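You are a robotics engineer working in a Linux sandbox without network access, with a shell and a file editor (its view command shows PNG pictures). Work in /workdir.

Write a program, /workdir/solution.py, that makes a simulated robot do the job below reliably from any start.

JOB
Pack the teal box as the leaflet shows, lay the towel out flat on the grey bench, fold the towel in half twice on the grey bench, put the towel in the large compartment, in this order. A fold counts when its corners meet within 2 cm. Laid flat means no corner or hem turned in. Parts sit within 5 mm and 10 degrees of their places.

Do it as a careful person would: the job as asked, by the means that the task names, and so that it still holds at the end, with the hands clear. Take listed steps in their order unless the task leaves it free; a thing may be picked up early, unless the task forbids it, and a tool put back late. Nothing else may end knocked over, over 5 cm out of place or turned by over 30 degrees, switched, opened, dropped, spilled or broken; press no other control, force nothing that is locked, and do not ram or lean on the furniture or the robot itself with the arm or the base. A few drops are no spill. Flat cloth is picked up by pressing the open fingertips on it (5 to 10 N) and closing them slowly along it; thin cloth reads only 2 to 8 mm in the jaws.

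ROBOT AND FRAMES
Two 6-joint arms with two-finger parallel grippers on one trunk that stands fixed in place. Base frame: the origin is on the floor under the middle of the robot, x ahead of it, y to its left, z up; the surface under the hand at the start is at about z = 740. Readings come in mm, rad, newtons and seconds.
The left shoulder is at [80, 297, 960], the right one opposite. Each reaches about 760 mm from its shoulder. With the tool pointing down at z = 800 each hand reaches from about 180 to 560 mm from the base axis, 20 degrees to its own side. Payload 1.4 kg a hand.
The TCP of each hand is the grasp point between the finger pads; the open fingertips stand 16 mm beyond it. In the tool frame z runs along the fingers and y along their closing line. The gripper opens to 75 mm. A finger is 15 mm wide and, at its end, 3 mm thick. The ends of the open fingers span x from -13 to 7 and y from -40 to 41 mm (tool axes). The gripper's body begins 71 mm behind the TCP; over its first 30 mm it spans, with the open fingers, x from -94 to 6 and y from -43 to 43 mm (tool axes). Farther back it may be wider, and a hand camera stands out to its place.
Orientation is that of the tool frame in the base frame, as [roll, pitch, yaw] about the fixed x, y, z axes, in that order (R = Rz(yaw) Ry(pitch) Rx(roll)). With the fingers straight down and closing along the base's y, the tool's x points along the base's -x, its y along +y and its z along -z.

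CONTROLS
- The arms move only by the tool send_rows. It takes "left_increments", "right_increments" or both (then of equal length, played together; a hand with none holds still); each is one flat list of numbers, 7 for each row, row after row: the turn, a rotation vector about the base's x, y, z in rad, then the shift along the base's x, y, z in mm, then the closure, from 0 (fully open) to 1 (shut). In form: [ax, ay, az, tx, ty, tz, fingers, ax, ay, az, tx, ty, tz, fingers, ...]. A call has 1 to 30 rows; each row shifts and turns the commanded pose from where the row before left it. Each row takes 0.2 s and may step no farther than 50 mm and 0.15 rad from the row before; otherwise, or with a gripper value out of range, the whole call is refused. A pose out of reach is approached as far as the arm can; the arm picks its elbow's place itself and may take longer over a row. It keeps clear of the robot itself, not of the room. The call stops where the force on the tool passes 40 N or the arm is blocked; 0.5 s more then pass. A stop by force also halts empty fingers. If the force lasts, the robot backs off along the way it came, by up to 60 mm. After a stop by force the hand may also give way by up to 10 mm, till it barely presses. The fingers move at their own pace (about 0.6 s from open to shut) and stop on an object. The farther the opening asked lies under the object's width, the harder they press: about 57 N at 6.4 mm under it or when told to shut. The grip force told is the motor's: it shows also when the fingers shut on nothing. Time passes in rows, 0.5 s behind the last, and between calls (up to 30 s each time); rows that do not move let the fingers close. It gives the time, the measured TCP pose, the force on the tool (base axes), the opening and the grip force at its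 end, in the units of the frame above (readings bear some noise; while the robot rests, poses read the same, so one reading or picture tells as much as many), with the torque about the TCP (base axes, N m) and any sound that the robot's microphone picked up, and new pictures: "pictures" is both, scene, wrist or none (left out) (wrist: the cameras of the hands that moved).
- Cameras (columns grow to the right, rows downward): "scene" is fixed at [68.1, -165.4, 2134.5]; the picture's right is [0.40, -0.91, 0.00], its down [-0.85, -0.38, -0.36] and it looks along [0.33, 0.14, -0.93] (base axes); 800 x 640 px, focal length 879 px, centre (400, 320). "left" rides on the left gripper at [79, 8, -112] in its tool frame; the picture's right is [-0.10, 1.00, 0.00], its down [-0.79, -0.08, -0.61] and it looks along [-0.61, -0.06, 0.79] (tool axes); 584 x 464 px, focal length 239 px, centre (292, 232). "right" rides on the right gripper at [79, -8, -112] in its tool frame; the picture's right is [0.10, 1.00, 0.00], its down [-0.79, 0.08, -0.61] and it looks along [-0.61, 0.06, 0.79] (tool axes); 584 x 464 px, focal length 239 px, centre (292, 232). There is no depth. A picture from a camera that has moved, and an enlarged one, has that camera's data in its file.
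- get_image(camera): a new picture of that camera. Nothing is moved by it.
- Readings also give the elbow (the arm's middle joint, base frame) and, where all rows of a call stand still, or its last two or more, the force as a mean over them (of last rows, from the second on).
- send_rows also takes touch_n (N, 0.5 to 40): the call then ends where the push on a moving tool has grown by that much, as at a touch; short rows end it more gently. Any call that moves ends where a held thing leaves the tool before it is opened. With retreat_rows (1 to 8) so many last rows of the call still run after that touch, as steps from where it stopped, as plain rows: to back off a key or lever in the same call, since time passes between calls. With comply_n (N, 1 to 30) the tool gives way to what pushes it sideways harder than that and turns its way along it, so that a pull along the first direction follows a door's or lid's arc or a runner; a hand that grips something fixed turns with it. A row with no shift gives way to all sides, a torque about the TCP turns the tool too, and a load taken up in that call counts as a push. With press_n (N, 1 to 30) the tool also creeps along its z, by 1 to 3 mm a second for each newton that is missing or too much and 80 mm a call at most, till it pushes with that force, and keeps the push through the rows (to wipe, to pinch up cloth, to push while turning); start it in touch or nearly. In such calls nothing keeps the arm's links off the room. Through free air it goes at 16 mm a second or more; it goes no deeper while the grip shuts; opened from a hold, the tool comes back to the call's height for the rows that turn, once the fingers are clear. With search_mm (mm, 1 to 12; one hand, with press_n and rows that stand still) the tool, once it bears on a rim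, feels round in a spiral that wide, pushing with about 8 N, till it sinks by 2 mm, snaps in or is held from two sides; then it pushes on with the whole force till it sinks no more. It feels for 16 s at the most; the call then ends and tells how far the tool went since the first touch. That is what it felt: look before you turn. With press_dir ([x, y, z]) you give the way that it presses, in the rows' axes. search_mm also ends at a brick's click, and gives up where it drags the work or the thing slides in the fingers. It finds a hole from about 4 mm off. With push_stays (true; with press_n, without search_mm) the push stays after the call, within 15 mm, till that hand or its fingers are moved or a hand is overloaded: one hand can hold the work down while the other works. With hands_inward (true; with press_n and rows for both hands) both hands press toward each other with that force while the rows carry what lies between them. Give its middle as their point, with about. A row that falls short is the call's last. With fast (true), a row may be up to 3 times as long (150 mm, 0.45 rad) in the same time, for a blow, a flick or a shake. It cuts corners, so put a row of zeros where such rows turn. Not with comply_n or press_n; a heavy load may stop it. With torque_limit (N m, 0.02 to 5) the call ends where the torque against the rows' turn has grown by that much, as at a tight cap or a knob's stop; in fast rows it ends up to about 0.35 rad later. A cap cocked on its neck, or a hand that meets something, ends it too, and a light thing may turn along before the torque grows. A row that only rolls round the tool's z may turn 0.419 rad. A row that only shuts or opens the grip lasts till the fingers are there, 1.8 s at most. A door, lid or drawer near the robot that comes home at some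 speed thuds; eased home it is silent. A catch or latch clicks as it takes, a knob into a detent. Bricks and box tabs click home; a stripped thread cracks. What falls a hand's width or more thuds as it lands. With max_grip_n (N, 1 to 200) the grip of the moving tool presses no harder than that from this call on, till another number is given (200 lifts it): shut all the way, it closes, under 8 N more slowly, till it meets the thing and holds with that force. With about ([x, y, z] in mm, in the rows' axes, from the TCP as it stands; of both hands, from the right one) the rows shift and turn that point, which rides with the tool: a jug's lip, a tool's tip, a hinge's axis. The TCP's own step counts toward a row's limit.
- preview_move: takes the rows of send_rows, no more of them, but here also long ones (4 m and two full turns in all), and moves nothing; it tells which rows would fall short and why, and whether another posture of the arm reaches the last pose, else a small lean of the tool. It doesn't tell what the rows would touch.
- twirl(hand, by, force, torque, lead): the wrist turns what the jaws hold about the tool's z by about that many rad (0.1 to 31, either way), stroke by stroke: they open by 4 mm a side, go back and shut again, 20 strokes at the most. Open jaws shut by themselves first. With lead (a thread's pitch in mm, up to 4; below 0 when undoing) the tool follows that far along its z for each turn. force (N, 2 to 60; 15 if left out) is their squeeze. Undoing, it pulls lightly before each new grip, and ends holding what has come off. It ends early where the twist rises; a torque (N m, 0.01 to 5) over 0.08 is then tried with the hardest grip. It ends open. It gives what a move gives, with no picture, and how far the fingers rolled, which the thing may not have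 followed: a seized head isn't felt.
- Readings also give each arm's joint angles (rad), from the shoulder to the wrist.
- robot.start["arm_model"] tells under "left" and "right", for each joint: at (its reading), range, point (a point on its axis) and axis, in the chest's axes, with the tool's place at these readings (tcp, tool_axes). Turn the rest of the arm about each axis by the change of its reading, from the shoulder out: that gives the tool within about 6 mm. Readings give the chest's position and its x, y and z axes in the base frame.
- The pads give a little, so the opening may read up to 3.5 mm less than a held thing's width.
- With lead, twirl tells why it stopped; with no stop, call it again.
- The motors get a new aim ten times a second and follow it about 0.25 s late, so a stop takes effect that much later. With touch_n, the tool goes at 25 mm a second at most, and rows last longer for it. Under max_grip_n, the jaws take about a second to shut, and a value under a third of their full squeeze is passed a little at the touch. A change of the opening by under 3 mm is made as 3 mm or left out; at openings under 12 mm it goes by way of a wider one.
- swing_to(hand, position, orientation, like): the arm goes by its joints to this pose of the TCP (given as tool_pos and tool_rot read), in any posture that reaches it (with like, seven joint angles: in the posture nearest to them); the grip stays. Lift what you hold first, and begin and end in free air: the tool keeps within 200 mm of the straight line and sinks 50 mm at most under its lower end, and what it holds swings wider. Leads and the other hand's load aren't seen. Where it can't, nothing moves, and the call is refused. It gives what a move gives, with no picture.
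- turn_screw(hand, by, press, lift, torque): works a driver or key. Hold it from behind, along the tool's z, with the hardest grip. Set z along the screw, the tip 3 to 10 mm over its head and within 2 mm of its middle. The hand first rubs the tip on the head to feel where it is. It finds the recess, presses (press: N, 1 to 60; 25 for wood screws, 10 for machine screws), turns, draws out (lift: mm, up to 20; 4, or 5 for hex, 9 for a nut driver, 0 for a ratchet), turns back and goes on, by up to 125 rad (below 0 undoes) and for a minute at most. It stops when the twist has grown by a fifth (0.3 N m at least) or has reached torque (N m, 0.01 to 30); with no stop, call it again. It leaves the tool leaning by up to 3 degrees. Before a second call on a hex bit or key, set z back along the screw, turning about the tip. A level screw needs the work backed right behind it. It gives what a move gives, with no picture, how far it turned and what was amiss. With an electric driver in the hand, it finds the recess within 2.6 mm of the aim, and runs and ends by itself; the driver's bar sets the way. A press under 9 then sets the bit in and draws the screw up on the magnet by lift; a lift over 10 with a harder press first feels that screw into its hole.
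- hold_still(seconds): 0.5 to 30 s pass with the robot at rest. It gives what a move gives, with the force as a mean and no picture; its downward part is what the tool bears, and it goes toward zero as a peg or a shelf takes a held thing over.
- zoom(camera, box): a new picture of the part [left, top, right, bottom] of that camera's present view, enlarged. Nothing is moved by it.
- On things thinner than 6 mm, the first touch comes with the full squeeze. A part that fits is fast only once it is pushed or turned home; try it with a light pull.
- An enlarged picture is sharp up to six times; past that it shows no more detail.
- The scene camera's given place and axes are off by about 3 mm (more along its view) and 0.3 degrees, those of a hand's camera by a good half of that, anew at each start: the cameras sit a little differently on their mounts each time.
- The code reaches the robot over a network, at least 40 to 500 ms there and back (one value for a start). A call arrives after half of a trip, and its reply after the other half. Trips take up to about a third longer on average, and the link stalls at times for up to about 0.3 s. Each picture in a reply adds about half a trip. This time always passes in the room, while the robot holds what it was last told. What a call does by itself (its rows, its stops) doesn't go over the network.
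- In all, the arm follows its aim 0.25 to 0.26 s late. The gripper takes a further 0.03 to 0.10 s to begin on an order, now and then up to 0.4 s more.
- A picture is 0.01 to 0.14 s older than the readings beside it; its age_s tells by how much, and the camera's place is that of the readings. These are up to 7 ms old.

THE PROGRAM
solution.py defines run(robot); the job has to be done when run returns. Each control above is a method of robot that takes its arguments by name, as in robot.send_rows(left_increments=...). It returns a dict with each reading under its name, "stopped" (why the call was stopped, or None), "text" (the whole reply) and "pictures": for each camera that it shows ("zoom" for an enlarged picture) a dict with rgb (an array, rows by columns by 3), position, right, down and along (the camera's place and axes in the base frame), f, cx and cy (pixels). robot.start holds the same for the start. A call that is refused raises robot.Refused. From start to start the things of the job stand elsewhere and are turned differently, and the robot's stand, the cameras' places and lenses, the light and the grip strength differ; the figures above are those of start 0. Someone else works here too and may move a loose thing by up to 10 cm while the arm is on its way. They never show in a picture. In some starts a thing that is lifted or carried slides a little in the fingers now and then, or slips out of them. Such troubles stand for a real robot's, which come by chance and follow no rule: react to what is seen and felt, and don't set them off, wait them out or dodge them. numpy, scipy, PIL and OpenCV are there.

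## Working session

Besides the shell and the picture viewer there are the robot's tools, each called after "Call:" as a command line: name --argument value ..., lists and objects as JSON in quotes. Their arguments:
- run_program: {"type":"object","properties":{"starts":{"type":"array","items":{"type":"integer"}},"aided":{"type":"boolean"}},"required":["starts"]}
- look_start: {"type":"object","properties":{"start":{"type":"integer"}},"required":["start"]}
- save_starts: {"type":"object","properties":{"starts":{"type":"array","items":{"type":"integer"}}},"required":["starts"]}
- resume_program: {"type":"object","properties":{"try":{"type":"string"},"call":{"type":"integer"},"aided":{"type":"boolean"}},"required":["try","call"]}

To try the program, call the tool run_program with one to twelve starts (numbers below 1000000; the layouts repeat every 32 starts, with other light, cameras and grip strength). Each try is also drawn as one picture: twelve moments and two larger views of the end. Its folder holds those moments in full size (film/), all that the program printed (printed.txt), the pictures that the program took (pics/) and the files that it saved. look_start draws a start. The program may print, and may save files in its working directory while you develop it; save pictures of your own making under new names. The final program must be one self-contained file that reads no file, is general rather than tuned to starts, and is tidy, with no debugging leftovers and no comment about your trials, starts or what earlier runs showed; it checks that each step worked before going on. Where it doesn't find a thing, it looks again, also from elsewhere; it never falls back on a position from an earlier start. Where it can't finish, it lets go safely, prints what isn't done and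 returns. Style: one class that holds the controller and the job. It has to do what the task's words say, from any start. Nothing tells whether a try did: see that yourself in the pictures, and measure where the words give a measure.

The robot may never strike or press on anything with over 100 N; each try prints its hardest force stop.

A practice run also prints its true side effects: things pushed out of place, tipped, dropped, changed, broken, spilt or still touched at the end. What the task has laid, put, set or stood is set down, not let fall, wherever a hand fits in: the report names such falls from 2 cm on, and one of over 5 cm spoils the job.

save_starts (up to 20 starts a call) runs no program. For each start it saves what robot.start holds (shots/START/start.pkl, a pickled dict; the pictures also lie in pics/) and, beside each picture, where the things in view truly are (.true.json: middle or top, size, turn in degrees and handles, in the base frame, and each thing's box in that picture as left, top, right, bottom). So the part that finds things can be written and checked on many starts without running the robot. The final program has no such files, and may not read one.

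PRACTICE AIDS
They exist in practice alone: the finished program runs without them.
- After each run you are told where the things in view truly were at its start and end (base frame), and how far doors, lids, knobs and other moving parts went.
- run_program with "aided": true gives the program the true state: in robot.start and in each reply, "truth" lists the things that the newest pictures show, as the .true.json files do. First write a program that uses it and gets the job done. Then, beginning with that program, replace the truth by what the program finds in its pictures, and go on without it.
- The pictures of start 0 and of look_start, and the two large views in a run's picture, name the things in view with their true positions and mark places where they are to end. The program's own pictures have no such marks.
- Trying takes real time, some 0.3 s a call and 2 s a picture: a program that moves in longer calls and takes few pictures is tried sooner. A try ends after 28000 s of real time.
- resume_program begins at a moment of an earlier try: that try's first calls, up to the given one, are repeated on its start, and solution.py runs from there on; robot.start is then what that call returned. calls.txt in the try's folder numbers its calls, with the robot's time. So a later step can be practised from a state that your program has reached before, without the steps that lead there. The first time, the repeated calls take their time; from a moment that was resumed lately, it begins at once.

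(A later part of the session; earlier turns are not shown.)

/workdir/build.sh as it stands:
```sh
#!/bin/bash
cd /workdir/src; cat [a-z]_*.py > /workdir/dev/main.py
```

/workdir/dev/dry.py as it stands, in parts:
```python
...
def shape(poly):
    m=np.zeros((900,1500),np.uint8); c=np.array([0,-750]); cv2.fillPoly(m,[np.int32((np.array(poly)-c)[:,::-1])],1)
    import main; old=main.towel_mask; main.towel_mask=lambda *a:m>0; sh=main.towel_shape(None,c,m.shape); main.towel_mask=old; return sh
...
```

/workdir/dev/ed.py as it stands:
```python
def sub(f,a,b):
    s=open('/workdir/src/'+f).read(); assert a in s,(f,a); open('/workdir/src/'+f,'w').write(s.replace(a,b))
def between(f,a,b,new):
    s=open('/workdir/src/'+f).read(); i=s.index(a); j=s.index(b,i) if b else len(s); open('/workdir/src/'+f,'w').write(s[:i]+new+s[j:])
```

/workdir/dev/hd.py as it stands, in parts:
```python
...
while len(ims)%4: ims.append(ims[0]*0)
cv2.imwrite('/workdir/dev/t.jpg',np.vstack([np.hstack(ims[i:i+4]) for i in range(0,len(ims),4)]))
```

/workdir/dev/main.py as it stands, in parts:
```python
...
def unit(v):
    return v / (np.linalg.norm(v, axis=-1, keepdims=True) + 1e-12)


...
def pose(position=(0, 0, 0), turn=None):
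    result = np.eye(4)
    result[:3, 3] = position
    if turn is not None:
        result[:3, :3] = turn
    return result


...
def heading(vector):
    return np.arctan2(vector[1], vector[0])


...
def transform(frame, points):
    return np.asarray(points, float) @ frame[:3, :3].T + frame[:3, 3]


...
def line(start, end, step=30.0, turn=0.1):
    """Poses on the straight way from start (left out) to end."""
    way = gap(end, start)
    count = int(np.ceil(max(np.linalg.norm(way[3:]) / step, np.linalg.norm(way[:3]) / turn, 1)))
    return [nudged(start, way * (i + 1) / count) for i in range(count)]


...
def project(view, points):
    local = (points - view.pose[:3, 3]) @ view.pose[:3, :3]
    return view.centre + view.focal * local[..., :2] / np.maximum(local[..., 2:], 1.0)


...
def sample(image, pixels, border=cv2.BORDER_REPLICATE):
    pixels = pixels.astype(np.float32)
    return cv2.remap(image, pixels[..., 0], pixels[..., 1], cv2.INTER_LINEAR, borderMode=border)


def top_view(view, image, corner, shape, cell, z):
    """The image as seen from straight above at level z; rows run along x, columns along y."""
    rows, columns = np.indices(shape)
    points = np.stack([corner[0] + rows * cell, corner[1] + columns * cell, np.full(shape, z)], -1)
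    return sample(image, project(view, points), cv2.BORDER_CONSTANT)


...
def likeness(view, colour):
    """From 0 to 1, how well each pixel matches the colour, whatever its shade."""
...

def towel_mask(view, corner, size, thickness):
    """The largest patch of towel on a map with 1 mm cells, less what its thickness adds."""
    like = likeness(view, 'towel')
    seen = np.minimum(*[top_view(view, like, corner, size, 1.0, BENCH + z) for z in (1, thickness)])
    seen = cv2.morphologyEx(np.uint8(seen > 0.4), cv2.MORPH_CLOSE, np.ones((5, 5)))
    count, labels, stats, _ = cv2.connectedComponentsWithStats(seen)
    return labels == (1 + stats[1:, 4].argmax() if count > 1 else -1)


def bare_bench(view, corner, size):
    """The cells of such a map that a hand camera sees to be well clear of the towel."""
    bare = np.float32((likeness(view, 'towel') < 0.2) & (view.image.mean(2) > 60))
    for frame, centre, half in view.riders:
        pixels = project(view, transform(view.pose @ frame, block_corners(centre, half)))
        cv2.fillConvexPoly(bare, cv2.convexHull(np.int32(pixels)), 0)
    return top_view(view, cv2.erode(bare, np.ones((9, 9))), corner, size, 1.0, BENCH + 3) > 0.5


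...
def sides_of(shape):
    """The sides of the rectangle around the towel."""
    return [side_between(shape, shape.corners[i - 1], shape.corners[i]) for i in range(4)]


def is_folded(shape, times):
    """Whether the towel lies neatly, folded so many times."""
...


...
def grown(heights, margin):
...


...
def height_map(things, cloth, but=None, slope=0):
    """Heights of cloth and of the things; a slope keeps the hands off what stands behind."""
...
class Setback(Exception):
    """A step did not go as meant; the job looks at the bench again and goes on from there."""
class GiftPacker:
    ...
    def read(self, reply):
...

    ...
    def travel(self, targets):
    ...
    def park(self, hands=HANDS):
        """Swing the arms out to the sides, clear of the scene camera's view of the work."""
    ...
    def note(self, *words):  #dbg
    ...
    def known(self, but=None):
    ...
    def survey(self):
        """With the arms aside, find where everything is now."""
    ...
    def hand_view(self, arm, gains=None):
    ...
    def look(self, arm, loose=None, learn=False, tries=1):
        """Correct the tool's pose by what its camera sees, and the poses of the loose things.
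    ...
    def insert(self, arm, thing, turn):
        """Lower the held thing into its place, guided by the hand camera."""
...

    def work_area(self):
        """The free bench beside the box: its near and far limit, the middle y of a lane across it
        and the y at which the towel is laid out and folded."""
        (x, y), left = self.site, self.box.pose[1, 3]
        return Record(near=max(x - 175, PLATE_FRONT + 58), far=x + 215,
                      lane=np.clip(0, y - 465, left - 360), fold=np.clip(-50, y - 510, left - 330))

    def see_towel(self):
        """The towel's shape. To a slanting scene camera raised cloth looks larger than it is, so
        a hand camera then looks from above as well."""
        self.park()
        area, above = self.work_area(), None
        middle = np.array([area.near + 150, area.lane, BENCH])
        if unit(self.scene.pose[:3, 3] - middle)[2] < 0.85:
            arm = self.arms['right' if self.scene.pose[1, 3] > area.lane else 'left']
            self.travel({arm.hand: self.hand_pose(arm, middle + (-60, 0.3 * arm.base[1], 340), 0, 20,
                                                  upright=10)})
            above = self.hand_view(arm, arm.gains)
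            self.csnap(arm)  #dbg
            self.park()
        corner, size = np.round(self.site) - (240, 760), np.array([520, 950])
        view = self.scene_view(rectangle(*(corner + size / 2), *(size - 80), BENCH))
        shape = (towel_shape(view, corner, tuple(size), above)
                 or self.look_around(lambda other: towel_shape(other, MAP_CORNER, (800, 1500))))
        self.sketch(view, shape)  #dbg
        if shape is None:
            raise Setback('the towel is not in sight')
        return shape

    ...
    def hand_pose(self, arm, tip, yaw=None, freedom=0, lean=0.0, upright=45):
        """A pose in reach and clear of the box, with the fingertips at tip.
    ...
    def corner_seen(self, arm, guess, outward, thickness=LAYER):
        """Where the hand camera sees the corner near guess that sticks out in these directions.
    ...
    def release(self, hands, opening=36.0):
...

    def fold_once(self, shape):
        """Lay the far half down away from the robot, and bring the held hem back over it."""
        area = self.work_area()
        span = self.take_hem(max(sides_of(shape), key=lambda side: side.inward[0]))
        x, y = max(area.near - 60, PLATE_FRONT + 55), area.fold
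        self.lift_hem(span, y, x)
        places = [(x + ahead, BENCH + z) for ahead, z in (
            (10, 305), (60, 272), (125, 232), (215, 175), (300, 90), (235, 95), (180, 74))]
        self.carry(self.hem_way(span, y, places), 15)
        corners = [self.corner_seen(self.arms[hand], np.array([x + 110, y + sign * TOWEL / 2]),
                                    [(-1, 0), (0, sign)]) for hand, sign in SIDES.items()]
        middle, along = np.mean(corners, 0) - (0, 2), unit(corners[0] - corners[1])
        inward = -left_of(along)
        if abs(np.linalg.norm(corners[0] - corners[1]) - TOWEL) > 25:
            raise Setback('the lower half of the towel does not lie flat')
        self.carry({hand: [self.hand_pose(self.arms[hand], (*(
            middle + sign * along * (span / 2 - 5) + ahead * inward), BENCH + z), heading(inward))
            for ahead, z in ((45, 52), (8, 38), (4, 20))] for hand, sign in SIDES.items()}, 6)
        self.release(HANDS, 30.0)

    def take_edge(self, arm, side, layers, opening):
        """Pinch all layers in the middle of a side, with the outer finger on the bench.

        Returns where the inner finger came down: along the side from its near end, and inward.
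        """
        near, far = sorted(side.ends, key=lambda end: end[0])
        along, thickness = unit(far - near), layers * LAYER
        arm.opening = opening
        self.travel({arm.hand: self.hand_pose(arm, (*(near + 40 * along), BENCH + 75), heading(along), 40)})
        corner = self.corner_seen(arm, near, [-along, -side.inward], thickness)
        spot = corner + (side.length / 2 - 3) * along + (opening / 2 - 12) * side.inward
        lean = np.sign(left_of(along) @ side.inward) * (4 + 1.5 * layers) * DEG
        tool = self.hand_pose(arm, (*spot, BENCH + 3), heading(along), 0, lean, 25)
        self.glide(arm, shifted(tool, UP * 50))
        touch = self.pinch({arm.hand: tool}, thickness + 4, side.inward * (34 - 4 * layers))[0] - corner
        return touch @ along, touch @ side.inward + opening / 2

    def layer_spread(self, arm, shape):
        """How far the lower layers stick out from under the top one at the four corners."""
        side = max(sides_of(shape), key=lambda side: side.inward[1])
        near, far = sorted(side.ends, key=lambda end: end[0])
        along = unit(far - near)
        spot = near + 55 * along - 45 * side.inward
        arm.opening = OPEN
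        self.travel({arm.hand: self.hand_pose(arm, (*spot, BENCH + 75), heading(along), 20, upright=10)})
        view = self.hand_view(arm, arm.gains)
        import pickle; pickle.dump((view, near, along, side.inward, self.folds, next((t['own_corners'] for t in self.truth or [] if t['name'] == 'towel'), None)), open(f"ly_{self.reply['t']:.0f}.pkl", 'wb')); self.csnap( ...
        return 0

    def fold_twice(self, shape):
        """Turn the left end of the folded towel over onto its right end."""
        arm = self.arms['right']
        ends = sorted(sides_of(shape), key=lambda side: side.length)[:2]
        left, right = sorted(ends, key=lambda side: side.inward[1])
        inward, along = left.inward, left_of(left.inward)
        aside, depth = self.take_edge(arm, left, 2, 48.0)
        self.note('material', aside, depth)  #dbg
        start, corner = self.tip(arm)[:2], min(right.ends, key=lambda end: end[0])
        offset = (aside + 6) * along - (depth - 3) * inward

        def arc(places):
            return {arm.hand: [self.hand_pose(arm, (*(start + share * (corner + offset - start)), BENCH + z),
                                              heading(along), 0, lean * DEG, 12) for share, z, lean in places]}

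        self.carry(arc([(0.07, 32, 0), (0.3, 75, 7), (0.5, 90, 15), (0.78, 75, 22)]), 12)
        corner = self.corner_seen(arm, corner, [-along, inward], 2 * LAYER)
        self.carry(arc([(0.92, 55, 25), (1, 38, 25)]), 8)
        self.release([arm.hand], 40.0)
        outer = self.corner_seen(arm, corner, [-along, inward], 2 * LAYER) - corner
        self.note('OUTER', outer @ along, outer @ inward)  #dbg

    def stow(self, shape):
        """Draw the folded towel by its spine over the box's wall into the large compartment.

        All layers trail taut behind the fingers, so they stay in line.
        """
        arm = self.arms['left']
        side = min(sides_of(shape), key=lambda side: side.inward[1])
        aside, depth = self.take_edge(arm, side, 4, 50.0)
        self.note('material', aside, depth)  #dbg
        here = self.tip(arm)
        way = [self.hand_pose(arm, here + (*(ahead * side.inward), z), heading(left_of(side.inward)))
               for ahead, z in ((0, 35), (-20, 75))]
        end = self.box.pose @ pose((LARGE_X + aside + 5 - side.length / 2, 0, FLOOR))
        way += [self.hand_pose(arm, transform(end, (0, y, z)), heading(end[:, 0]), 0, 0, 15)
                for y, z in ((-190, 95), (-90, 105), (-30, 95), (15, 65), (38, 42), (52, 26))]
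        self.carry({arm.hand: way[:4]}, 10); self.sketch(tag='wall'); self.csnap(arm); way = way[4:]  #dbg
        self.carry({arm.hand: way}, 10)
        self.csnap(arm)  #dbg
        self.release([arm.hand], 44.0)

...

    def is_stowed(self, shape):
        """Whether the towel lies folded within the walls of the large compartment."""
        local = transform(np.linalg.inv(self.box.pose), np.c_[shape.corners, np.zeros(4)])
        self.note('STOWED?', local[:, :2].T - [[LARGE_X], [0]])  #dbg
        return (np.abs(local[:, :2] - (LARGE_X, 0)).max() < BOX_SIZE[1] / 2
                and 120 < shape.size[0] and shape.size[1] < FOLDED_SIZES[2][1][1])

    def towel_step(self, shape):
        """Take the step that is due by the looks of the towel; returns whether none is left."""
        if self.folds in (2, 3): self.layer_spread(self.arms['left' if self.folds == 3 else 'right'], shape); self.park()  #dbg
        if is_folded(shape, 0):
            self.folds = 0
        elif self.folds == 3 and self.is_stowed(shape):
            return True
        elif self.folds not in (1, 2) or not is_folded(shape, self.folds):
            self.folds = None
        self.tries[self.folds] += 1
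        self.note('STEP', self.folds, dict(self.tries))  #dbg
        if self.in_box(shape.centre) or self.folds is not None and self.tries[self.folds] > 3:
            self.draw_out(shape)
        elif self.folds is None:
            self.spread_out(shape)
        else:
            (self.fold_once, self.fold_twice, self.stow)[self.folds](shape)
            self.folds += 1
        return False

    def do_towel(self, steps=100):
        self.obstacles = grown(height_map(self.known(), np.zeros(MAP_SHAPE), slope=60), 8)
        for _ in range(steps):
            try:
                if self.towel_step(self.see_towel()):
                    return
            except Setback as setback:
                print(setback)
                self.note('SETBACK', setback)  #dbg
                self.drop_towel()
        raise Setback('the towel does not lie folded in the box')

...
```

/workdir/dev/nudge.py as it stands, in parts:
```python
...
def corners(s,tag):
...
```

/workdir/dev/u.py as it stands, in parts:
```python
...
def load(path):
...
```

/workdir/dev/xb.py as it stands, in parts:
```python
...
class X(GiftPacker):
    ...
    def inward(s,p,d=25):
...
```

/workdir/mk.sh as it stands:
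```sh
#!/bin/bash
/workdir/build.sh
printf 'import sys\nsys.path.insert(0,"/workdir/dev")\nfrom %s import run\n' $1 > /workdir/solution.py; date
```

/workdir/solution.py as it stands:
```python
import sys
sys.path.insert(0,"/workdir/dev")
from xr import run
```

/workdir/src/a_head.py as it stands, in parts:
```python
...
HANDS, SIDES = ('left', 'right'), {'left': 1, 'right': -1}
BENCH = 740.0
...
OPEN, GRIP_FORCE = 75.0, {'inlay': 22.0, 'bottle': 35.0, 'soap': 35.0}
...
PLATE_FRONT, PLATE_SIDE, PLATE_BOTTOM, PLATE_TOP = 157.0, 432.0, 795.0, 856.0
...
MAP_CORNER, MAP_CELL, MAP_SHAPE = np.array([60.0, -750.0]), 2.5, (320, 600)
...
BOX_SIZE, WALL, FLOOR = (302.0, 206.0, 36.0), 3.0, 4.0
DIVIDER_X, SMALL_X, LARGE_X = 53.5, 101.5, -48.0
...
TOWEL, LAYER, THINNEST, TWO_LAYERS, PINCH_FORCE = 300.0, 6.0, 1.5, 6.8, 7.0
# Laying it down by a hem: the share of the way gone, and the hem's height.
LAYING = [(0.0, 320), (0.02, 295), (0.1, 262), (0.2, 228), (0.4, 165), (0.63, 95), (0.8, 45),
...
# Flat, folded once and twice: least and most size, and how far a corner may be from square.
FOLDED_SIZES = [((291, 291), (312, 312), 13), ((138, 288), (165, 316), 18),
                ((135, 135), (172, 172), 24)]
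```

```bash
cd /workdir && cat > /tmp/e.py <<'EOF'
import sys; sys.path.insert(0,'/workdir/dev')
from ed import *
f='h_towel.py'
between(f,"    def work_area(self):","    def see_towel(self):",'''    def work_area(self):
        """The free bench beside the box, within the scene camera's picture.

        It has a near and a far limit, the middle y of a lane across it, and the y for folding.
        """
        (x, y), left = self.site, self.box.pose[1, 3]
        near, fold = max(x - 175, PLATE_FRONT + 58), np.clip(-50, y - 510, left - 330)
        for shift in range(0, 51, 10):
            pixel = project(self.scene, np.array([near + shift - 15, fold + shift - 165, BENCH]))
            if np.all((0 < pixel) & (pixel < self.scene.size)):
                break
        return Record(near=near + shift, far=x + 215, lane=np.clip(0, y - 465, left - 360),
                      fold=min(fold + shift, left - 330))

''')
between(f,"    def layer_spread(self, arm, shape):","    def fold_twice(self, shape):","")
sub(f,"    def fold_once(self, shape):",'''    def margins(self, corners, level):
        """How far lower layers stick out from under the top one, as the hand cameras see it.

        Each hand has a corner and the two directions that lead into the cloth from it.
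        """
        tools, found = {}, []
        for hand, (corner, axes) in corners.items():
            self.arms[hand].opening = OPEN
            spot = (*(corner + np.dot((55, -45), axes)), BENCH + 75)
            tools[hand] = self.hand_pose(self.arms[hand], spot, heading(axes[0]), 20, upright=10)
        self.travel(tools)
        for hand, (corner, axes) in corners.items():
            view = self.hand_view(self.arms[hand], self.arms[hand].gains)
            found.append(layer_margins(view, corner, np.array(axes), level))
            import pickle; pickle.dump((view, corner, *axes, self.folds, next((t['own_corners'] for t in self.truth or [] if t['name'] == 'towel'), None), level), open(f"ly_{self.reply['t']:.0f}{hand[0]}.pkl", 'wb')); self.note('MARGIN', hand, found[-1].max(0), np.linalg.norm(found[-1], axis=1).max())  #dbg
        return np.vstack(found)

    def fold_once(self, shape):''')
sub(f,'''            for ahead, z in ((45, 52), (8, 38), (4, 20))] for hand, sign in SIDES.items()}, 6)
        self.release(HANDS, 30.0)
''','''            for ahead, z in ((47, 52), (10, 38), (6, 20))] for hand, sign in SIDES.items()}, 6)
        self.release(HANDS, 30.0)
        ends = {hand: (corner, (inward, -SIDES[hand] * along)) for hand, corner in zip(HANDS, corners)}
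        if not corners_meet(self.margins(ends, BENCH + 2 * LAYER)):
            raise Setback('the corners of the first fold do not meet')
''')
sub(f,"    def take_edge(self, arm, side, layers, opening):","    def take_edge(self, arm, side, layers, opening, depth):")
sub(f,"(opening / 2 - 12) * side.inward","(depth - opening / 2) * side.inward")
sub(f,"self.take_edge(arm, left, 2, 48.0)","self.take_edge(arm, left, 2, 48.0, 38.0)")
sub(f,"self.take_edge(arm, side, 4, 50.0)","self.take_edge(arm, side, 4, 50.0, 38.0)")
sub(f,"offset = (aside + 6) * along - (depth - 3) * inward","offset = (aside + 4) * along - (1.5 * depth - 15) * inward")
between(f,"        outer = self.corner_seen(arm, corner, [-along, inward], 2 * LAYER) - corner","    def stow(self, shape):",'''        outer = self.corner_seen(arm, corner, [-along, inward], 2 * LAYER)
        self.note('OUTER', (outer - corner) @ along, (outer - corner) @ inward)  #dbg
        margins = self.margins({arm.hand: (outer, (along, -inward))}, BENCH + 20)
        overshoot = (margins[:, 0].max(), (outer - corner) @ inward + 2)
        if not corners_meet(np.vstack([margins, overshoot])):
            raise Setback('the corners of the second fold do not meet')

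''')
between(f,"    def is_stowed(self, shape):","    def towel_step(self, shape):",'''    def is_stowed(self, shape):
        """Whether the towel lies within the walls of the large compartment, still neatly folded."""
        local = transform(np.linalg.inv(self.box.pose), np.c_[shape.corners, np.zeros(4)])
        self.note('STOWED?', local[:, :2].T - [[LARGE_X], [0]])  #dbg
        if (np.abs(local[:, :2] - (LARGE_X, 0)).max() > BOX_SIZE[1] / 2
                or not 120 < shape.size[0] <= shape.size[1] < FOLDED_SIZES[2][1][1]):
            return False
        side = max(sides_of(shape), key=lambda side: side.inward[1])
        near, far = sorted(side.ends, key=lambda end: end[0])
        margins = self.margins({'left': (near, (unit(far - near), side.inward))}, BENCH + FLOOR + 20)
        self.park()
        return corners_meet(margins, 1.5)

    def see_obstacles(self):
        self.survey()
        self.obstacles = grown(height_map(self.known(), np.zeros(MAP_SHAPE), slope=60), 8)

''')
between(f,"        if self.folds in (2, 3): self.layer_spread","        if is_folded(shape, 0):",'''        if self.folds in (2, 3):
            self.see_obstacles()
''')
sub(f,'''    def do_towel(self, steps=100):
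        self.obstacles = grown(height_map(self.known(), np.zeros(MAP_SHAPE), slope=60), 8)
''','''    def do_towel(self, steps=250):
        self.see_obstacles()
''')
open('/workdir/src/d_cloth.py','a').write('''

def layer_margins(view, corner, axes, level):
    """How far the cloth at a corner lies beyond the top layer, against each of the inward axes.

    The top layer is the largest patch of even shade: the edge of every layer shows as a dark line.
    """
    cells = np.moveaxis(np.indices((90, 90)), 0, -1) - 25
    pixels = project(view, np.dstack([corner + cells @ axes, np.full((90, 90), level)]))
    cloth = sample(likeness(view, 'towel'), pixels) > 0.4
    shade = cv2.GaussianBlur(np.log(sample(view.image.mean(2), pixels) + 4), (0, 0), 0.9)
    even = np.uint8(cloth & (np.hypot(*np.gradient(shade)) < 0.033))
    top = cells[largest_patch(cv2.morphologyEx(even, cv2.MORPH_OPEN, np.ones((5, 5))))]
    if len(top) < 300:
        return np.full((1, 2), TOWEL)
    tip = top[top.sum(1) < top.sum(1).min() + 10].min(0) - (3, 5)
    return np.maximum(tip - cells[cloth & (cells < tip + 16).all(2)], 0)


def corners_meet(margins, spare=0.0):
    return np.linalg.norm(margins, axis=1).max() < CORNER_GAP + spare
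''')
between('d_cloth.py',"def towel_mask(view","def bare_bench",'''def largest_patch(mask):
    count, labels, stats, _ = cv2.connectedComponentsWithStats(mask)
    return labels == (1 + stats[1:, 4].argmax() if count > 1 else -1)


def towel_mask(view, corner, size, thickness):
    """The largest patch of towel on a map with 1 mm cells, less what its thickness adds."""
    like = likeness(view, 'towel')
    seen = np.minimum(*[top_view(view, like, corner, size, 1.0, BENCH + z) for z in (1, thickness)])
    return largest_patch(cv2.morphologyEx(np.uint8(seen > 0.4), cv2.MORPH_CLOSE, np.ones((5, 5))))


''')
sub('a_head.py',"# Laying it down by a hem","# How far apart the corners of a fold may look.\nCORNER_GAP = 19.5\n# Laying it down by a hem")
EOF
python /tmp/e.py && ./mk.sh main && cat > dev/ly2.py <<'EOF'
import sys,glob,pickle; sys.path.insert(0,'/workdir/dev')
from main import *
for f in sorted(sum((glob.glob('/workdir/runs/'+a+'*/ly_*.pkl') for a in sys.argv[1:]),[])):
    view,near,along,inward,folds,T,*z=pickle.load(open(f,'rb'))
    m=layer_margins(view,near,np.array([along,inward]),z[0] if z else BENCH+20+4*(folds==3))
    T=np.array(T); E=np.linalg.norm(T[:,None,:2]-T[:,:2],axis=2).max()
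    T=T[np.argsort(-T[:,2])]; k=int(T[1,1]>T[0,1]); R=(np.delete(T,k,0)-T[k])[:,:2]@np.array([along,inward]).T
    print('E%d D%d:%.0f'%(E,np.linalg.norm(R,axis=1).max(),np.linalg.norm(m,axis=1).max()),end=' | ')
EOF
python dev/ly2.py 049 050 051; sed -n 160,210p src/e_ctl.py; sed -n 200,245p src/g_pack.py
```

```text
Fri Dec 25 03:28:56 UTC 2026
E12 D11:14 | E12 D12:11 | E15 D11:14 | E13 D12:12 | E23 D18:18 | E16 D16:16 | E18 D18:19 | E17 D17:16 | E23 D19:20 | E23 D23:22 | E12 D12:14 | E12 D12:13 | E15 D15:15 | E14 D14:13 | E22 D15:14 | E19 D13:12 | E16 D16:20 | E13 D13:14 | E20 D20:15 | E21 D16:13 | E21 D14:16 | E21 D17:16 | E17 D17:16 | E15 D15:16 |                 break
        return offset

    def route(self, arm, target, start=None):
        """A path to the target that rises first, crosses above the things and then comes down."""
        start = self.tool(arm) if start is None else start
        ends = [shifted(end, UP * max(TRAVEL_HEIGHT - end[2, 3], 0)) for end in (start, target)]
        a, b = joints_for(arm, ends)
        path, last = line(start, ends[0], 25), ends[0]
        for share in np.linspace(0, 1, 120)[1:-1]:
            tool = shifted(forward(arm, a + share * (b - a) + arm.errors[:6]), arm.errors[6:9])
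            tool[2, 3] = max(tool[2, 3], TRAVEL_HEIGHT)
            tool[0, 3] = min(tool[0, 3], max(ends[0][0, 3], ends[1][0, 3], 450))
            if len(line(last, tool, 36, 0.105)) > 1:
                path.append(last := tool)
        return path + [ends[1]] + line(ends[1], target, 20)

    def travel(self, targets):
        for hand in targets:
            self.arms[hand].residual = pose()
        self.move({hand: self.route(self.arms[hand], target) for hand, target in targets.items()})
        for hand, target in targets.items():
            arm = self.arms[hand]
            if np.abs(arm.command - arm.q).max() > 3.5 * DEG:
                self.note('DESYNC', hand, (arm.command - arm.q) / DEG)  #dbg
                self.anchor(arm)
                self.glide(arm, target)

    def park(self, hands=HANDS):
        """Swing the arms out to the sides, clear of the scene camera's view of the work."""
        targets = {}
        for hand in hands:
            arm = self.arms[hand]
            yaw = np.sign(arm.base[1]) * 75 * DEG
            spot = transform(level_pose(*arm.base[:2], 0, yaw), (300, 0, 960))
            if np.linalg.norm(self.tool(arm)[:3, 3] - spot) > 60:
                targets[hand] = tool_pose(spot, yaw, 10 * DEG)
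        if targets:
            self.travel(targets)
        for hand in targets:
            self.anchor(self.arms[hand])

    def feasible(self, arm, path):
        """Whether the robot itself finds every pose of the path in reach."""
        poses = [forward(arm, within_limits(arm, q)) for q in [arm.command, *joints_for(arm, path)]]
        rows = [value for before, after in zip(poses, poses[1:])
                for value in (*gap(after, before), 1 - arm.opening / OPEN)]
        reply = self.robot.preview_move(**{arm.hand + '_increments': [float(v) for v in rows]})
        self.note('preview', reply['text'][:400])  #dbg
        return 'fall short' not in reply['text']

        with contextlib.suppress(Setback):
            self.let_go(arm)

    def advance(self, thing):
        """Make one move with a thing: into its place, or to where that can be done from."""
        move = self.plan_in_reach(thing)
        arm, turn = move.arm, np.linalg.inv(self.goal(thing)) @ move.place
        self.pick(thing, move)
        if not move.final:
            self.set_down(arm, move.place)
            self.let_go(arm)
            return
        self.travel({arm.hand: shifted(move.place @ np.linalg.inv(arm.held.pose), UP * HOVER)})
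        self.insert(arm, thing, turn)
        self.let_go(arm)
        thing.pose, thing.seated = self.goal(thing) @ turn, True
        _, shares = self.look(arm, {'box': SHOVED, thing.name: spread(1.5, 2, 0.7, 3)})
        thing.seated = shares.get(thing.name, 0) > 0.35 and self.is_seated(thing)

    def pack(self):
        """Bring the inlay and then the parts to their places, until a look finds them all there."""
        attempts = collections.Counter()
        while True:
            name = 'box'
            try:
                self.survey()
                missing = [key for key in ('inlay', *LEAFLET) if not self.things[key].seated]
                if not missing:
                    return
                name = min(missing, key=lambda key: (key != 'inlay', attempts[key] // 4))
                for arm in self.arms.values():
                    if not arm.calibrated:
                        self.calibrate(arm)
                        self.survey()
                thing = self.things[name]
                if thing.pose is None and not self.look_around(lambda view: self.find(view, thing)):
                    raise Setback(f'the {name} is not in sight')
                self.advance(thing)
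            except Setback as setback:
                print(setback)
                self.note('SETBACK', setback)  #dbg
                for arm in self.arms.values():
                    self.put_back(arm)
            attempts[name] += 1
            if attempts[name] > 20:
                raise Setback(f'the {name} is not in its place')
```

```bash
cd /workdir && python - <<'EOF'
import sys; sys.path.insert(0,'/workdir/dev')
from ed import *
sub('d_cloth.py',"np.indices((90, 90))","np.indices((90, 125))")
sub('d_cloth.py',"np.full((90, 90), level)","np.full(cells.shape[:2], level)")
sub('a_head.py',"(165, 316), 18),","(161, 316), 18),")
sub('a_head.py',"(172, 172), 24)","(168, 168), 24)")
EOF
./mk.sh xr; python dev/ly2.py 049 050 051; echo "state='048_start0/st_826.pkl'; steps=4; folds=0" > dev/xr.txt
```

```text
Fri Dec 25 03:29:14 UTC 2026
E12 D11:14 | E12 D12:11 | E15 D11:14 | E13 D12:12 | E23 D18:18 | E16 D16:16 | E18 D18:19 | E17 D17:16 | E23 D19:20 | E23 D23:22 | E12 D12:14 | E12 D12:13 | E15 D15:15 | E14 D14:13 | E22 D15:14 | E19 D13:12 | E16 D16:20 | E13 D13:14 | E20 D20:15 | E21 D16:13 | E21 D14:16 | E21 D17:16 | E17 D17:16 | E15 D15:16 | 
```

Call:
resume_program --try "048_start0" --call 398 --aided true

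```text
start 0: the program ran to its end; ended at 1007 s after 75 calls; force stops 0; side effects: none; picture: runs/064_start0/film.png
truly, at the start (base frame, mm): foam inlay middle [635.0, 134.0, 750.0], turned 85.0 degrees; orange lotion bottle middle [376.0, 214.0, 772.0], turned 136.0 degrees; blue lotion bottle middle [534.0, 235.0, 772.0], turned -24.0 degrees; green lotion bottle middle [272.0, 22.0, 772.0], turned -104.0 degrees; red lotion bottle middle [483.0, 174.0, 772.0], turned 137.0 degrees; purple wrapped soap middle [333.0, 145.0, 762.0], turned 62.0 degrees; pink wrapped soap middle [491.0, 114.0, 762.0], turned 138.0 degrees; cream wrapped soap middle [290.0, 210.0, 762.0], turned 22.0 degrees; towel middle [428.0, -43.0, 762.0], its own corners [[413.0, 33.0, 766.0], [473.0, -33.0, 743.0], [455.0, 34.0, 743.0], [333.0, -156.0, 744.0]], 27% lying open; grey bench top [595.0, -230.0, 740.0], turned -90.0 degrees; large compartment top [392.0, 380.0, 744.0], turned -90.0 degrees; teal box middle [440.0, 380.0, 758.0], turned -90.0 degrees; pink sample box middle [445.0, 605.0, 748.0], turned 0.0 degrees; white mailer right inner wall middle [310.0, 621.0, 741.0], turned to 0.0 degrees (shut 90.0, open 0.0)
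truly, at the end (base frame, mm): foam inlay middle [538.0, 378.0, 754.0], turned -90.0 degrees; orange lotion bottle middle [559.0, 448.0, 776.0], turned 106.0 degrees; blue lotion bottle middle [560.0, 402.0, 776.0], turned -8.0 degrees; green lotion bottle middle [558.0, 354.0, 776.0], turned 15.0 degrees; red lotion bottle middle [558.0, 308.0, 776.0], turned -177.0 degrees; purple wrapped soap middle [516.0, 441.0, 766.0], turned 90.0 degrees; pink wrapped soap middle [517.0, 378.0, 766.0], turned 90.0 degrees; cream wrapped soap middle [516.0, 315.0, 766.0], turned 90.0 degrees; towel middle [354.0, -98.0, 756.0], its own corners [[384.0, -9.0, 744.0], [348.0, 52.0, 755.0], [423.0, -106.0, 778.0], [403.0, -102.0, 759.0]], 34% lying open; grey bench top [595.0, -230.0, 740.0], turned -90.0 degrees; large compartment top [390.0, 379.0, 744.0], turned -90.0 degrees; white mailer right inner wall middle [310.0, 621.0, 741.0], turned to 0.0 degrees (shut 90.0, open 0.0); white mailer right wall top middle [310.0, 655.0, 741.0], turned to 0.0 degrees (shut 90.0, open 0.0); white mailer right outer wall middle [310.0, 690.0, 741.0], turned to -0.0 degrees (shut 90.0, open 0.0); white mailer right back ear middle [396.0, 700.0, 741.0], turned to 0.0 degrees (shut 90.0, open 0.0); pink sample box middle [445.0, 605.0, 748.0], turned 0.0 degrees
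truly, parts that move: white mailer right inner wall turns from 90 (shut) to 0 (open) degrees: 0 at the start, 0 to 0 on the way, 0 at the end; white mailer right front ear turns from 90 (shut) to 0 (open) degrees: -0 at the start, -0 to -0 on the way, -0 at the end; white mailer right wall top turns from 90 (shut) to 0 (open) degrees: 0 at the start, 0 to 0 on the way, 0 at the end; white mailer right outer wall turns from 90 (shut) to 0 (open) degrees: -0 at the start, -0 to -0 on the way, -0 at the end; white mailer front wall turns from 90 (shut) to 0 (open) degrees: 0 at the start, 0 to 0 on the way, 0 at the end; white mailer right back ear turns from 90 (shut) to 0 (open) degrees: 0 at the start, 0 to 0 on the way, 0 at the end
the corners of the second fold do not meet
```

```bash
cd /workdir; python dev/fe.py 064; grep -h "MARGIN\|OUTER\|SETBACK\|STOWED" runs/064*/log.txt
```

```text
/064_start0 826 F1 n-f L (-1,-21) R (0,7) 3.8 4.2 hang  0.48 [149. 298.] D330 [6, 6, 5, 1]
            887 F2 E25 (3,12) (3,6) (-4,-6) (-3,-12) [37 35  8  3] 6.3 71.75 36.48 of the second fold do not meet hang  0.25 [145. 155.] D211 [4, 4, 1, 3]
880 MARGIN left [ 0 19] 19.0
880 MARGIN right [2 5] 5.0
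917 OUTER 0.03 0.01
920 MARGIN right [ 9 35] 35.51
920 SETBACK the corners of the second fold do not meet
```

```bash
cd /workdir && cat > dev/ly.py <<'EOF'
import sys,glob,pickle; sys.path.insert(0,'/workdir/dev')
from main import *
ims=[]
for f in sorted(sum((glob.glob('/workdir/runs/'+a if a.endswith('pkl') else '/workdir/runs/'+a+'*/ly_*.pkl') for a in sys.argv[1:]),[])):
    view,near,along,inward,folds,T,*z=pickle.load(open(f,'rb'))
    z=z[0] if z else BENCH+20+4*(folds==3)
    u,v=np.meshgrid(np.arange(80,-30,-.55),np.arange(100,-30,-.55),indexing='ij')
    P=np.dstack([near+u[...,None]*along+v[...,None]*inward,np.full(u.shape,z)])
    im=np.uint8(np.clip(sample(view.image,project(view,P))[:,:,::-1]*1.5,0,255)).copy()
    m=layer_margins(view,near,np.array([along,inward]),z)
    cv2.putText(im,f[14:].replace('_start','s').replace('/ly','')[:-4],(2,14),0,.45,(0,255,255),1); cv2.putText(im,'F%d m%d'%(folds,np.linalg.norm(m,axis=1).max()),(2,34),0,.6,(0,255,255),2)
    ims.append(im)
n=min(len(ims),8)
while len(ims)%n: ims.append(ims[0]*0)
cv2.imwrite('/workdir/dev/t.jpg',np.vstack([np.hstack(ims[i:i+n]) for i in range(0,len(ims),n)]))
EOF
python dev/ly.py 064; sed -n '/^826 /,/^887 /p' runs/064_start0/log.txt | cut -c1-200 | head -30; grep -n "press\|carried\|corner" runs/064_start0/log.txt | head -14 | cut -c1-200
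```

```text
826 track box 468 1.0 [435.2 372.2 740. ] [-0.1 -0.2 -0. ]
826 track inlay 279 0.98 [535.3 370.9 754. ] [-1.4 -0.5 -0. ]
826 seat inlay [-1.4 -0.5  0. ] 0.08
826 track red 92 0.83 [555.3 300.4 776. ] [-1.   0.2 -0. ]
826 seat red [-1.   0.1  0. ] 0.0
826 track green 91 0.7 [555.8 346.9 776. ] [-0.9 -0.4 -0. ]
826 seat green [-0.9 -0.4  0. ] 0.0
826 track blue 91 0.78 [556.8 394.7 776. ] [-0.2  0.5  0. ]
826 seat blue [-0.2  0.5  0. ] 0.0
826 track orange 91 1.0 [556.9 440.8 776. ] [-0.4 -0.5 -0. ]
826 seat orange [-0.4 -0.5 -0. ] 0.0
826 track cream 96 0.98 [513.9 308.5 766. ] [0.5 0.5 0. ]
826 seat cream [ 0.5  0.5 -0. ] 0.1
826 track pink 96 0.98 [514.8 370.9 766. ] [ 1.  -0.1  0. ]
826 seat pink [ 1.  -0.1 -0. ] 0.27
826 track purple 97 0.91 [513.6 433.8 766. ] [-0.7 -0.2 -0. ]
826 seat purple [-0.7 -0.2  0. ] 0.06
826 SHAPE 0.93 [298. 298.] D404 [12, 12, 12, 11] 207
826 TOWEL [[279, -180, 743], [277, 92, 743], [559, 113, 748], [573, -185, 743]] 0.95 755.0
826 STEP 0 {'diagonal': 1, None: 3, 'triangle': 1, 'open': 2, 0: 1}
833 corner left [269.5  87.4] [  0.4 -11.1]
833 corner right [ 275.1 -189.6] [-1.2 10.1]
836 approach [-1.  -0.8 -0.2]
838 approach [0.6 1.1 0.4]
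841 press [274.7  73.3 743.   45.8   7.5] [ 278.8 -175.3  741.9   45.8    9.1] None
853 press [272.6  60.1 743.4   3.8   7.8] [ 277.8 -165.   742.     4.2    8.8] None
859 carried [ 211.3   63.5 1062.1   -0.7   -9.6    2.1    3.8] [ 209.1 -165.7 1061.9   -2.9    7.4    1.9    4.2]
869 carried [389.7  65.5 806.7  -2.3  -7.6  -7.3   3.8] [ 389.1 -163.7  809.3   -2.9    9.4   -4.7    4.2]
869 corner left [345.  87.] [ 23. -13.]
869 corner right [ 345. -214.] [ 23. -14.]
21:833 corner left [269.5  87.4] [  0.4 -11.1]
22:833 corner right [ 275.1 -189.6] [-1.2 10.1]
25:841 press [274.7  73.3 743.   45.8   7.5] [ 278.8 -175.3  741.9   45.8    9.1] None
26:853 press [272.6  60.1 743.4   3.8   7.8] [ 277.8 -165.   742.     4.2    8.8] None
27:859 carried [ 211.3   63.5 1062.1   -0.7   -9.6    2.1    3.8] [ 209.1 -165.7 1061.9   -2.9    7.4    1.9    4.2]
28:869 carried [389.7  65.5 806.7  -2.3  -7.6  -7.3   3.8] [ 389.1 -163.7  809.3   -2.9    9.4   -4.7    4.2]
29:869 corner left [345.  87.] [ 23. -13.]
30:869 corner right [ 345. -214.] [ 23. -14.]
31:873 carried [354.9  47.5 761.2   3.9  -5.2   1.2   3.8] [ 352.7 -179.4  761.8    1.7    4.3    1.8    4.2]
37:894 corner right [344.8  84.9] [ 3.7 -0.1]
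39:900 press [416.8  73.3 746.1  47.9   2.7] None
40:902 press [416.7  73.2 745.6  47.9   8.1] None
41:905 press [425.4  60.6 748.8   7.3   9.8] None
43:911 carried [ 417.9 -120.7  809.5   -2.8   -0.    -5.5    6.3]
```

View /workdir/dev/t.jpg

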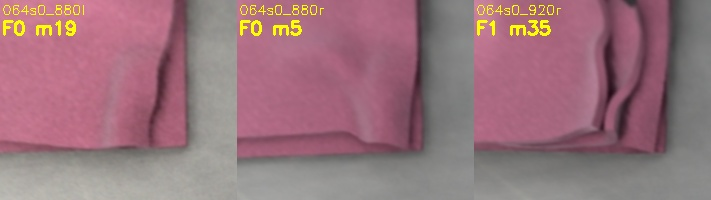

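```bash
cd /workdir && cat > dev/fl.py <<'EOF'
import glob,re,sys,numpy as np
for d in sorted(sum((glob.glob('/workdir/runs/'+a+'*') for a in sys.argv[1:]),[])):
    L=open(d+'/log.txt').read().split('\n')
    for i,l in enumerate(L):
        if ' SHAPE ' in l and float(l.split()[2])>0.88 and 'TOWEL' in L[i+1]:
            c=np.array(eval(re.search(r'\[\[.*\]\]',L[i+1])[0])); s=np.linalg.norm(c-np.roll(c,1,0),axis=1).round()
            act=[x.split()[2] for x in L[i:i+4] if ' STEP ' in x or ' ACT ' in x]
            print(d[-7:],l.split(' ',2)[2][:-4],'| true',*L[i+1].split()[-2:],np.int32(s),c[:,2]-740,act)
EOF
python dev/fl.py 051 | grep -v "rt24.*None"; python dev/fl.py 051_start24 | head -8
```

```text
start12 0.96 [299. 300.] D413 [7, 28, 28, 7] | true 0.98 760.0 [252 282 298 294] [ 3 11  3  3] ['None', 'open-1']
start12 0.97 [298. 301.] D414 [8, 5, 5, 8] | true 0.99 750.0 [297 294 288 295] [3 4 3 3] ['0']
start14 0.91 [295. 296.] D405 [16, 11, 6, 16] | true 0.95 758.0 [297 283 276 292] [ 3 14  3  3] ['None', 'open-1']
start14 0.97 [298. 302.] D415 [6, 6, 5, 5] | true 1.0 748.0 [291 296 299 296] [3 3 3 3] ['0']
start15 0.96 [296. 298.] D411 [10, 10, 6, 8] | true 0.98 754.0 [297 287 285 290] [11  7  3  3] ['0']
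start17 0.93 [298. 298.] D409 [10, 10, 7, 9] | true 0.96 757.0 [300 285 280 288] [ 3 15 16  3] ['0']
start17 0.97 [298. 301.] D414 [5, 8, 8, 6] | true 1.0 752.0 [295 288 294 298] [4 4 3 3] ['0']
start18 0.94 [298. 300.] D408 [17, 17, 11, 6] | true 0.96 765.0 [283 296 298 272] [3 3 7 3] ['None', 'open1']
start18 0.96 [298. 299.] D413 [6, 6, 9, 9] | true 0.98 750.0 [287 297 298 290] [5 3 7 7] ['0']
start19 0.94 [298. 300.] D409 [12, 14, 14, 12] | true 0.98 759.0 [278 296 298 284] [ 3  3  3 19] ['None', 'open-1']
start19 0.98 [298. 302.] D414 [4, 9, 9, 6] | true 1.0 752.0 [298 297 287 295] [3 3 3 5] ['0']
start20 0.97 [299. 300.] D414 [7, 7, 5, 5] | true 1.0 750.0 [297 294 290 296] [3 8 9 8] ['0']
start22 0.95 [298. 300.] D411 [9, 9, 8, 6] | true 0.98 751.0 [297 285 286 299] [11  9  6  4] ['0']
start23 0.95 [298. 299.] D410 [8, 9, 9, 6] | true 0.98 751.0 [295 299 293 285] [ 3  3 11  8] ['0']
start24 0.97 [299. 301.] D415 [11, 11, 6, 6] | true 1.0 750.0 [297 294 290 296] [3 3 7 3] ['0']
start24 0.97 [299. 301.] D412 [7, 24, 24, 6] | true 1.0 752.0 [299 296 286 294] [4 3 3 3] ['None', 'open-1']
start24 0.97 [297. 303.] D414 [8, 19, 19, 7] | true 0.99 750.0 [290 294 296 295] [4 4 3 3] ['None', 'open1']
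start24 0.97 [299. 301.] D413 [7, 24, 24, 5] | true 1.0 750.0 [299 295 287 294] [4 3 3 3] ['None', 'open-1']
start24 0.97 [296. 301.] D410 [9, 15, 15, 6] | true 1.0 750.0 [288 292 295 293] [3 4 3 3] ['None', 'open-1']
start24 0.96 [297. 303.] D412 [9, 22, 22, 9] | true 1.0 750.0 [284 293 296 294] [4 4 3 3] ['None', 'open1p']
start24 0.91 [294. 296.] D409 [10, 37, 37, 10] | true 0.96 751.0 [297 284 290 289] [4 7 3 3] ['None', 'draw']
start24 0.93 [297. 297.] D415 [11, 36, 36, 11] | true 0.97 749.0 [291 288 297 287] [4 5 3 3] ['None', 'draw']
start24 0.96 [299. 300.] D409 [10, 23, 23, 5] | true 0.99 754.0 [294 286 293 298] [3 6 5 4] ['None', 'open-1']
```

```bash
cd /workdir && python - <<'EOF'
import sys; sys.path.insert(0,'/workdir/dev')
from ed import *
sub('h_towel.py',"        if is_folded(shape, 0):\n","        if is_folded(shape, 0) and shape.share > 0.95 - 0.005 * self.tries['open']:\n")
EOF
cat > final.sh <<'EOF'
#!/bin/bash
# builds /workdir/dev/final.py without the #dbg lines
cd /workdir; ./build.sh; python - <<'PY'
import re,ast,builtins
s=''.join(l for l in open('/workdir/dev/main.py') if '#dbg' not in l)
s=re.sub(r'\n{3,}(?=    [@d#])','\n\n',s); s=re.sub(r'\n{4,}','\n\n\n',s).rstrip()+'\n'
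open('/workdir/dev/final.py','w').write(s)
t=ast.parse(s)
names=[n.id for n in ast.walk(t) if isinstance(n,ast.Name) and isinstance(n.ctx,ast.Load)]+[n.attr for n in ast.walk(t) if isinstance(n,ast.Attribute)]
defs=[n.name for n in ast.walk(t) if isinstance(n,(ast.FunctionDef,ast.ClassDef))]
stores=[n.id for n in ast.walk(t) if isinstance(n,ast.Name) and isinstance(n.ctx,ast.Store)]
args=[n.arg for n in ast.walk(t) if isinstance(n,ast.arg)]
print('unused',sorted({d for d in defs+stores+args if d not in names}))
print('undefined',sorted({n.id for n in ast.walk(t) if isinstance(n,ast.Name) and isinstance(n.ctx,ast.Load)}-set(defs+stores+args+dir(builtins))))
A=[n for n in ast.walk(t) if isinstance(n,ast.Attribute) and isinstance(n.value,ast.Name) and n.value.id=='self']
print('self.?',{n.attr for n in A}-{n.attr for n in A if isinstance(n.ctx,ast.Store)}-set(defs))
L=s.split('\n'); print(len(L),'lines; long:',[(i+1,len(l)) for i,l in enumerate(L) if len(l)>100])
PY
EOF
chmod +x final.sh; ./final.sh; cat src/z_run.py
```

```text
unused ['_', '__init__']
undefined ['Record', 'collections', 'contextlib', 'cv2', 'itertools', 'np', 'reason', 'setback']
self.? set()
2072 lines; long: [(254, 102), (884, 102), (890, 102), (1135, 103), (1260, 104), (1305, 103), (1308, 101), (1323, 105), (1330, 103), (1361, 103), (1395, 101), (1401, 116), (1418, 103), (1422, 104), (1425, 103), (1460, 109), (1472, 101), (1548, 101), (1627, 101), (1689, 102), (1698, 102), (1753, 105), (1774, 103), (1775, 106), (1785, 103), (1796, 108), (1804, 102), (1857, 109), (1937, 103), (1949, 108), (1955, 104), (1969, 109), (1970, 111), (1991, 101), (2011, 101)]


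def run(robot):
    np.set_printoptions(precision=1, suppress=True, linewidth=200)  #dbg
    try: GiftPacker(robot).work()  #dbg
    except Exception as e: import traceback; print(repr(e), traceback.format_exc()[-700:])  #dbg
    return  #dbg
    GiftPacker(robot).work()
```

```bash
cd /workdir && ./mk.sh main; mkdir -p /tmp/src_065 && cp src/*.py /tmp/src_065/
```

```text
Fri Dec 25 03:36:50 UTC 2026
```

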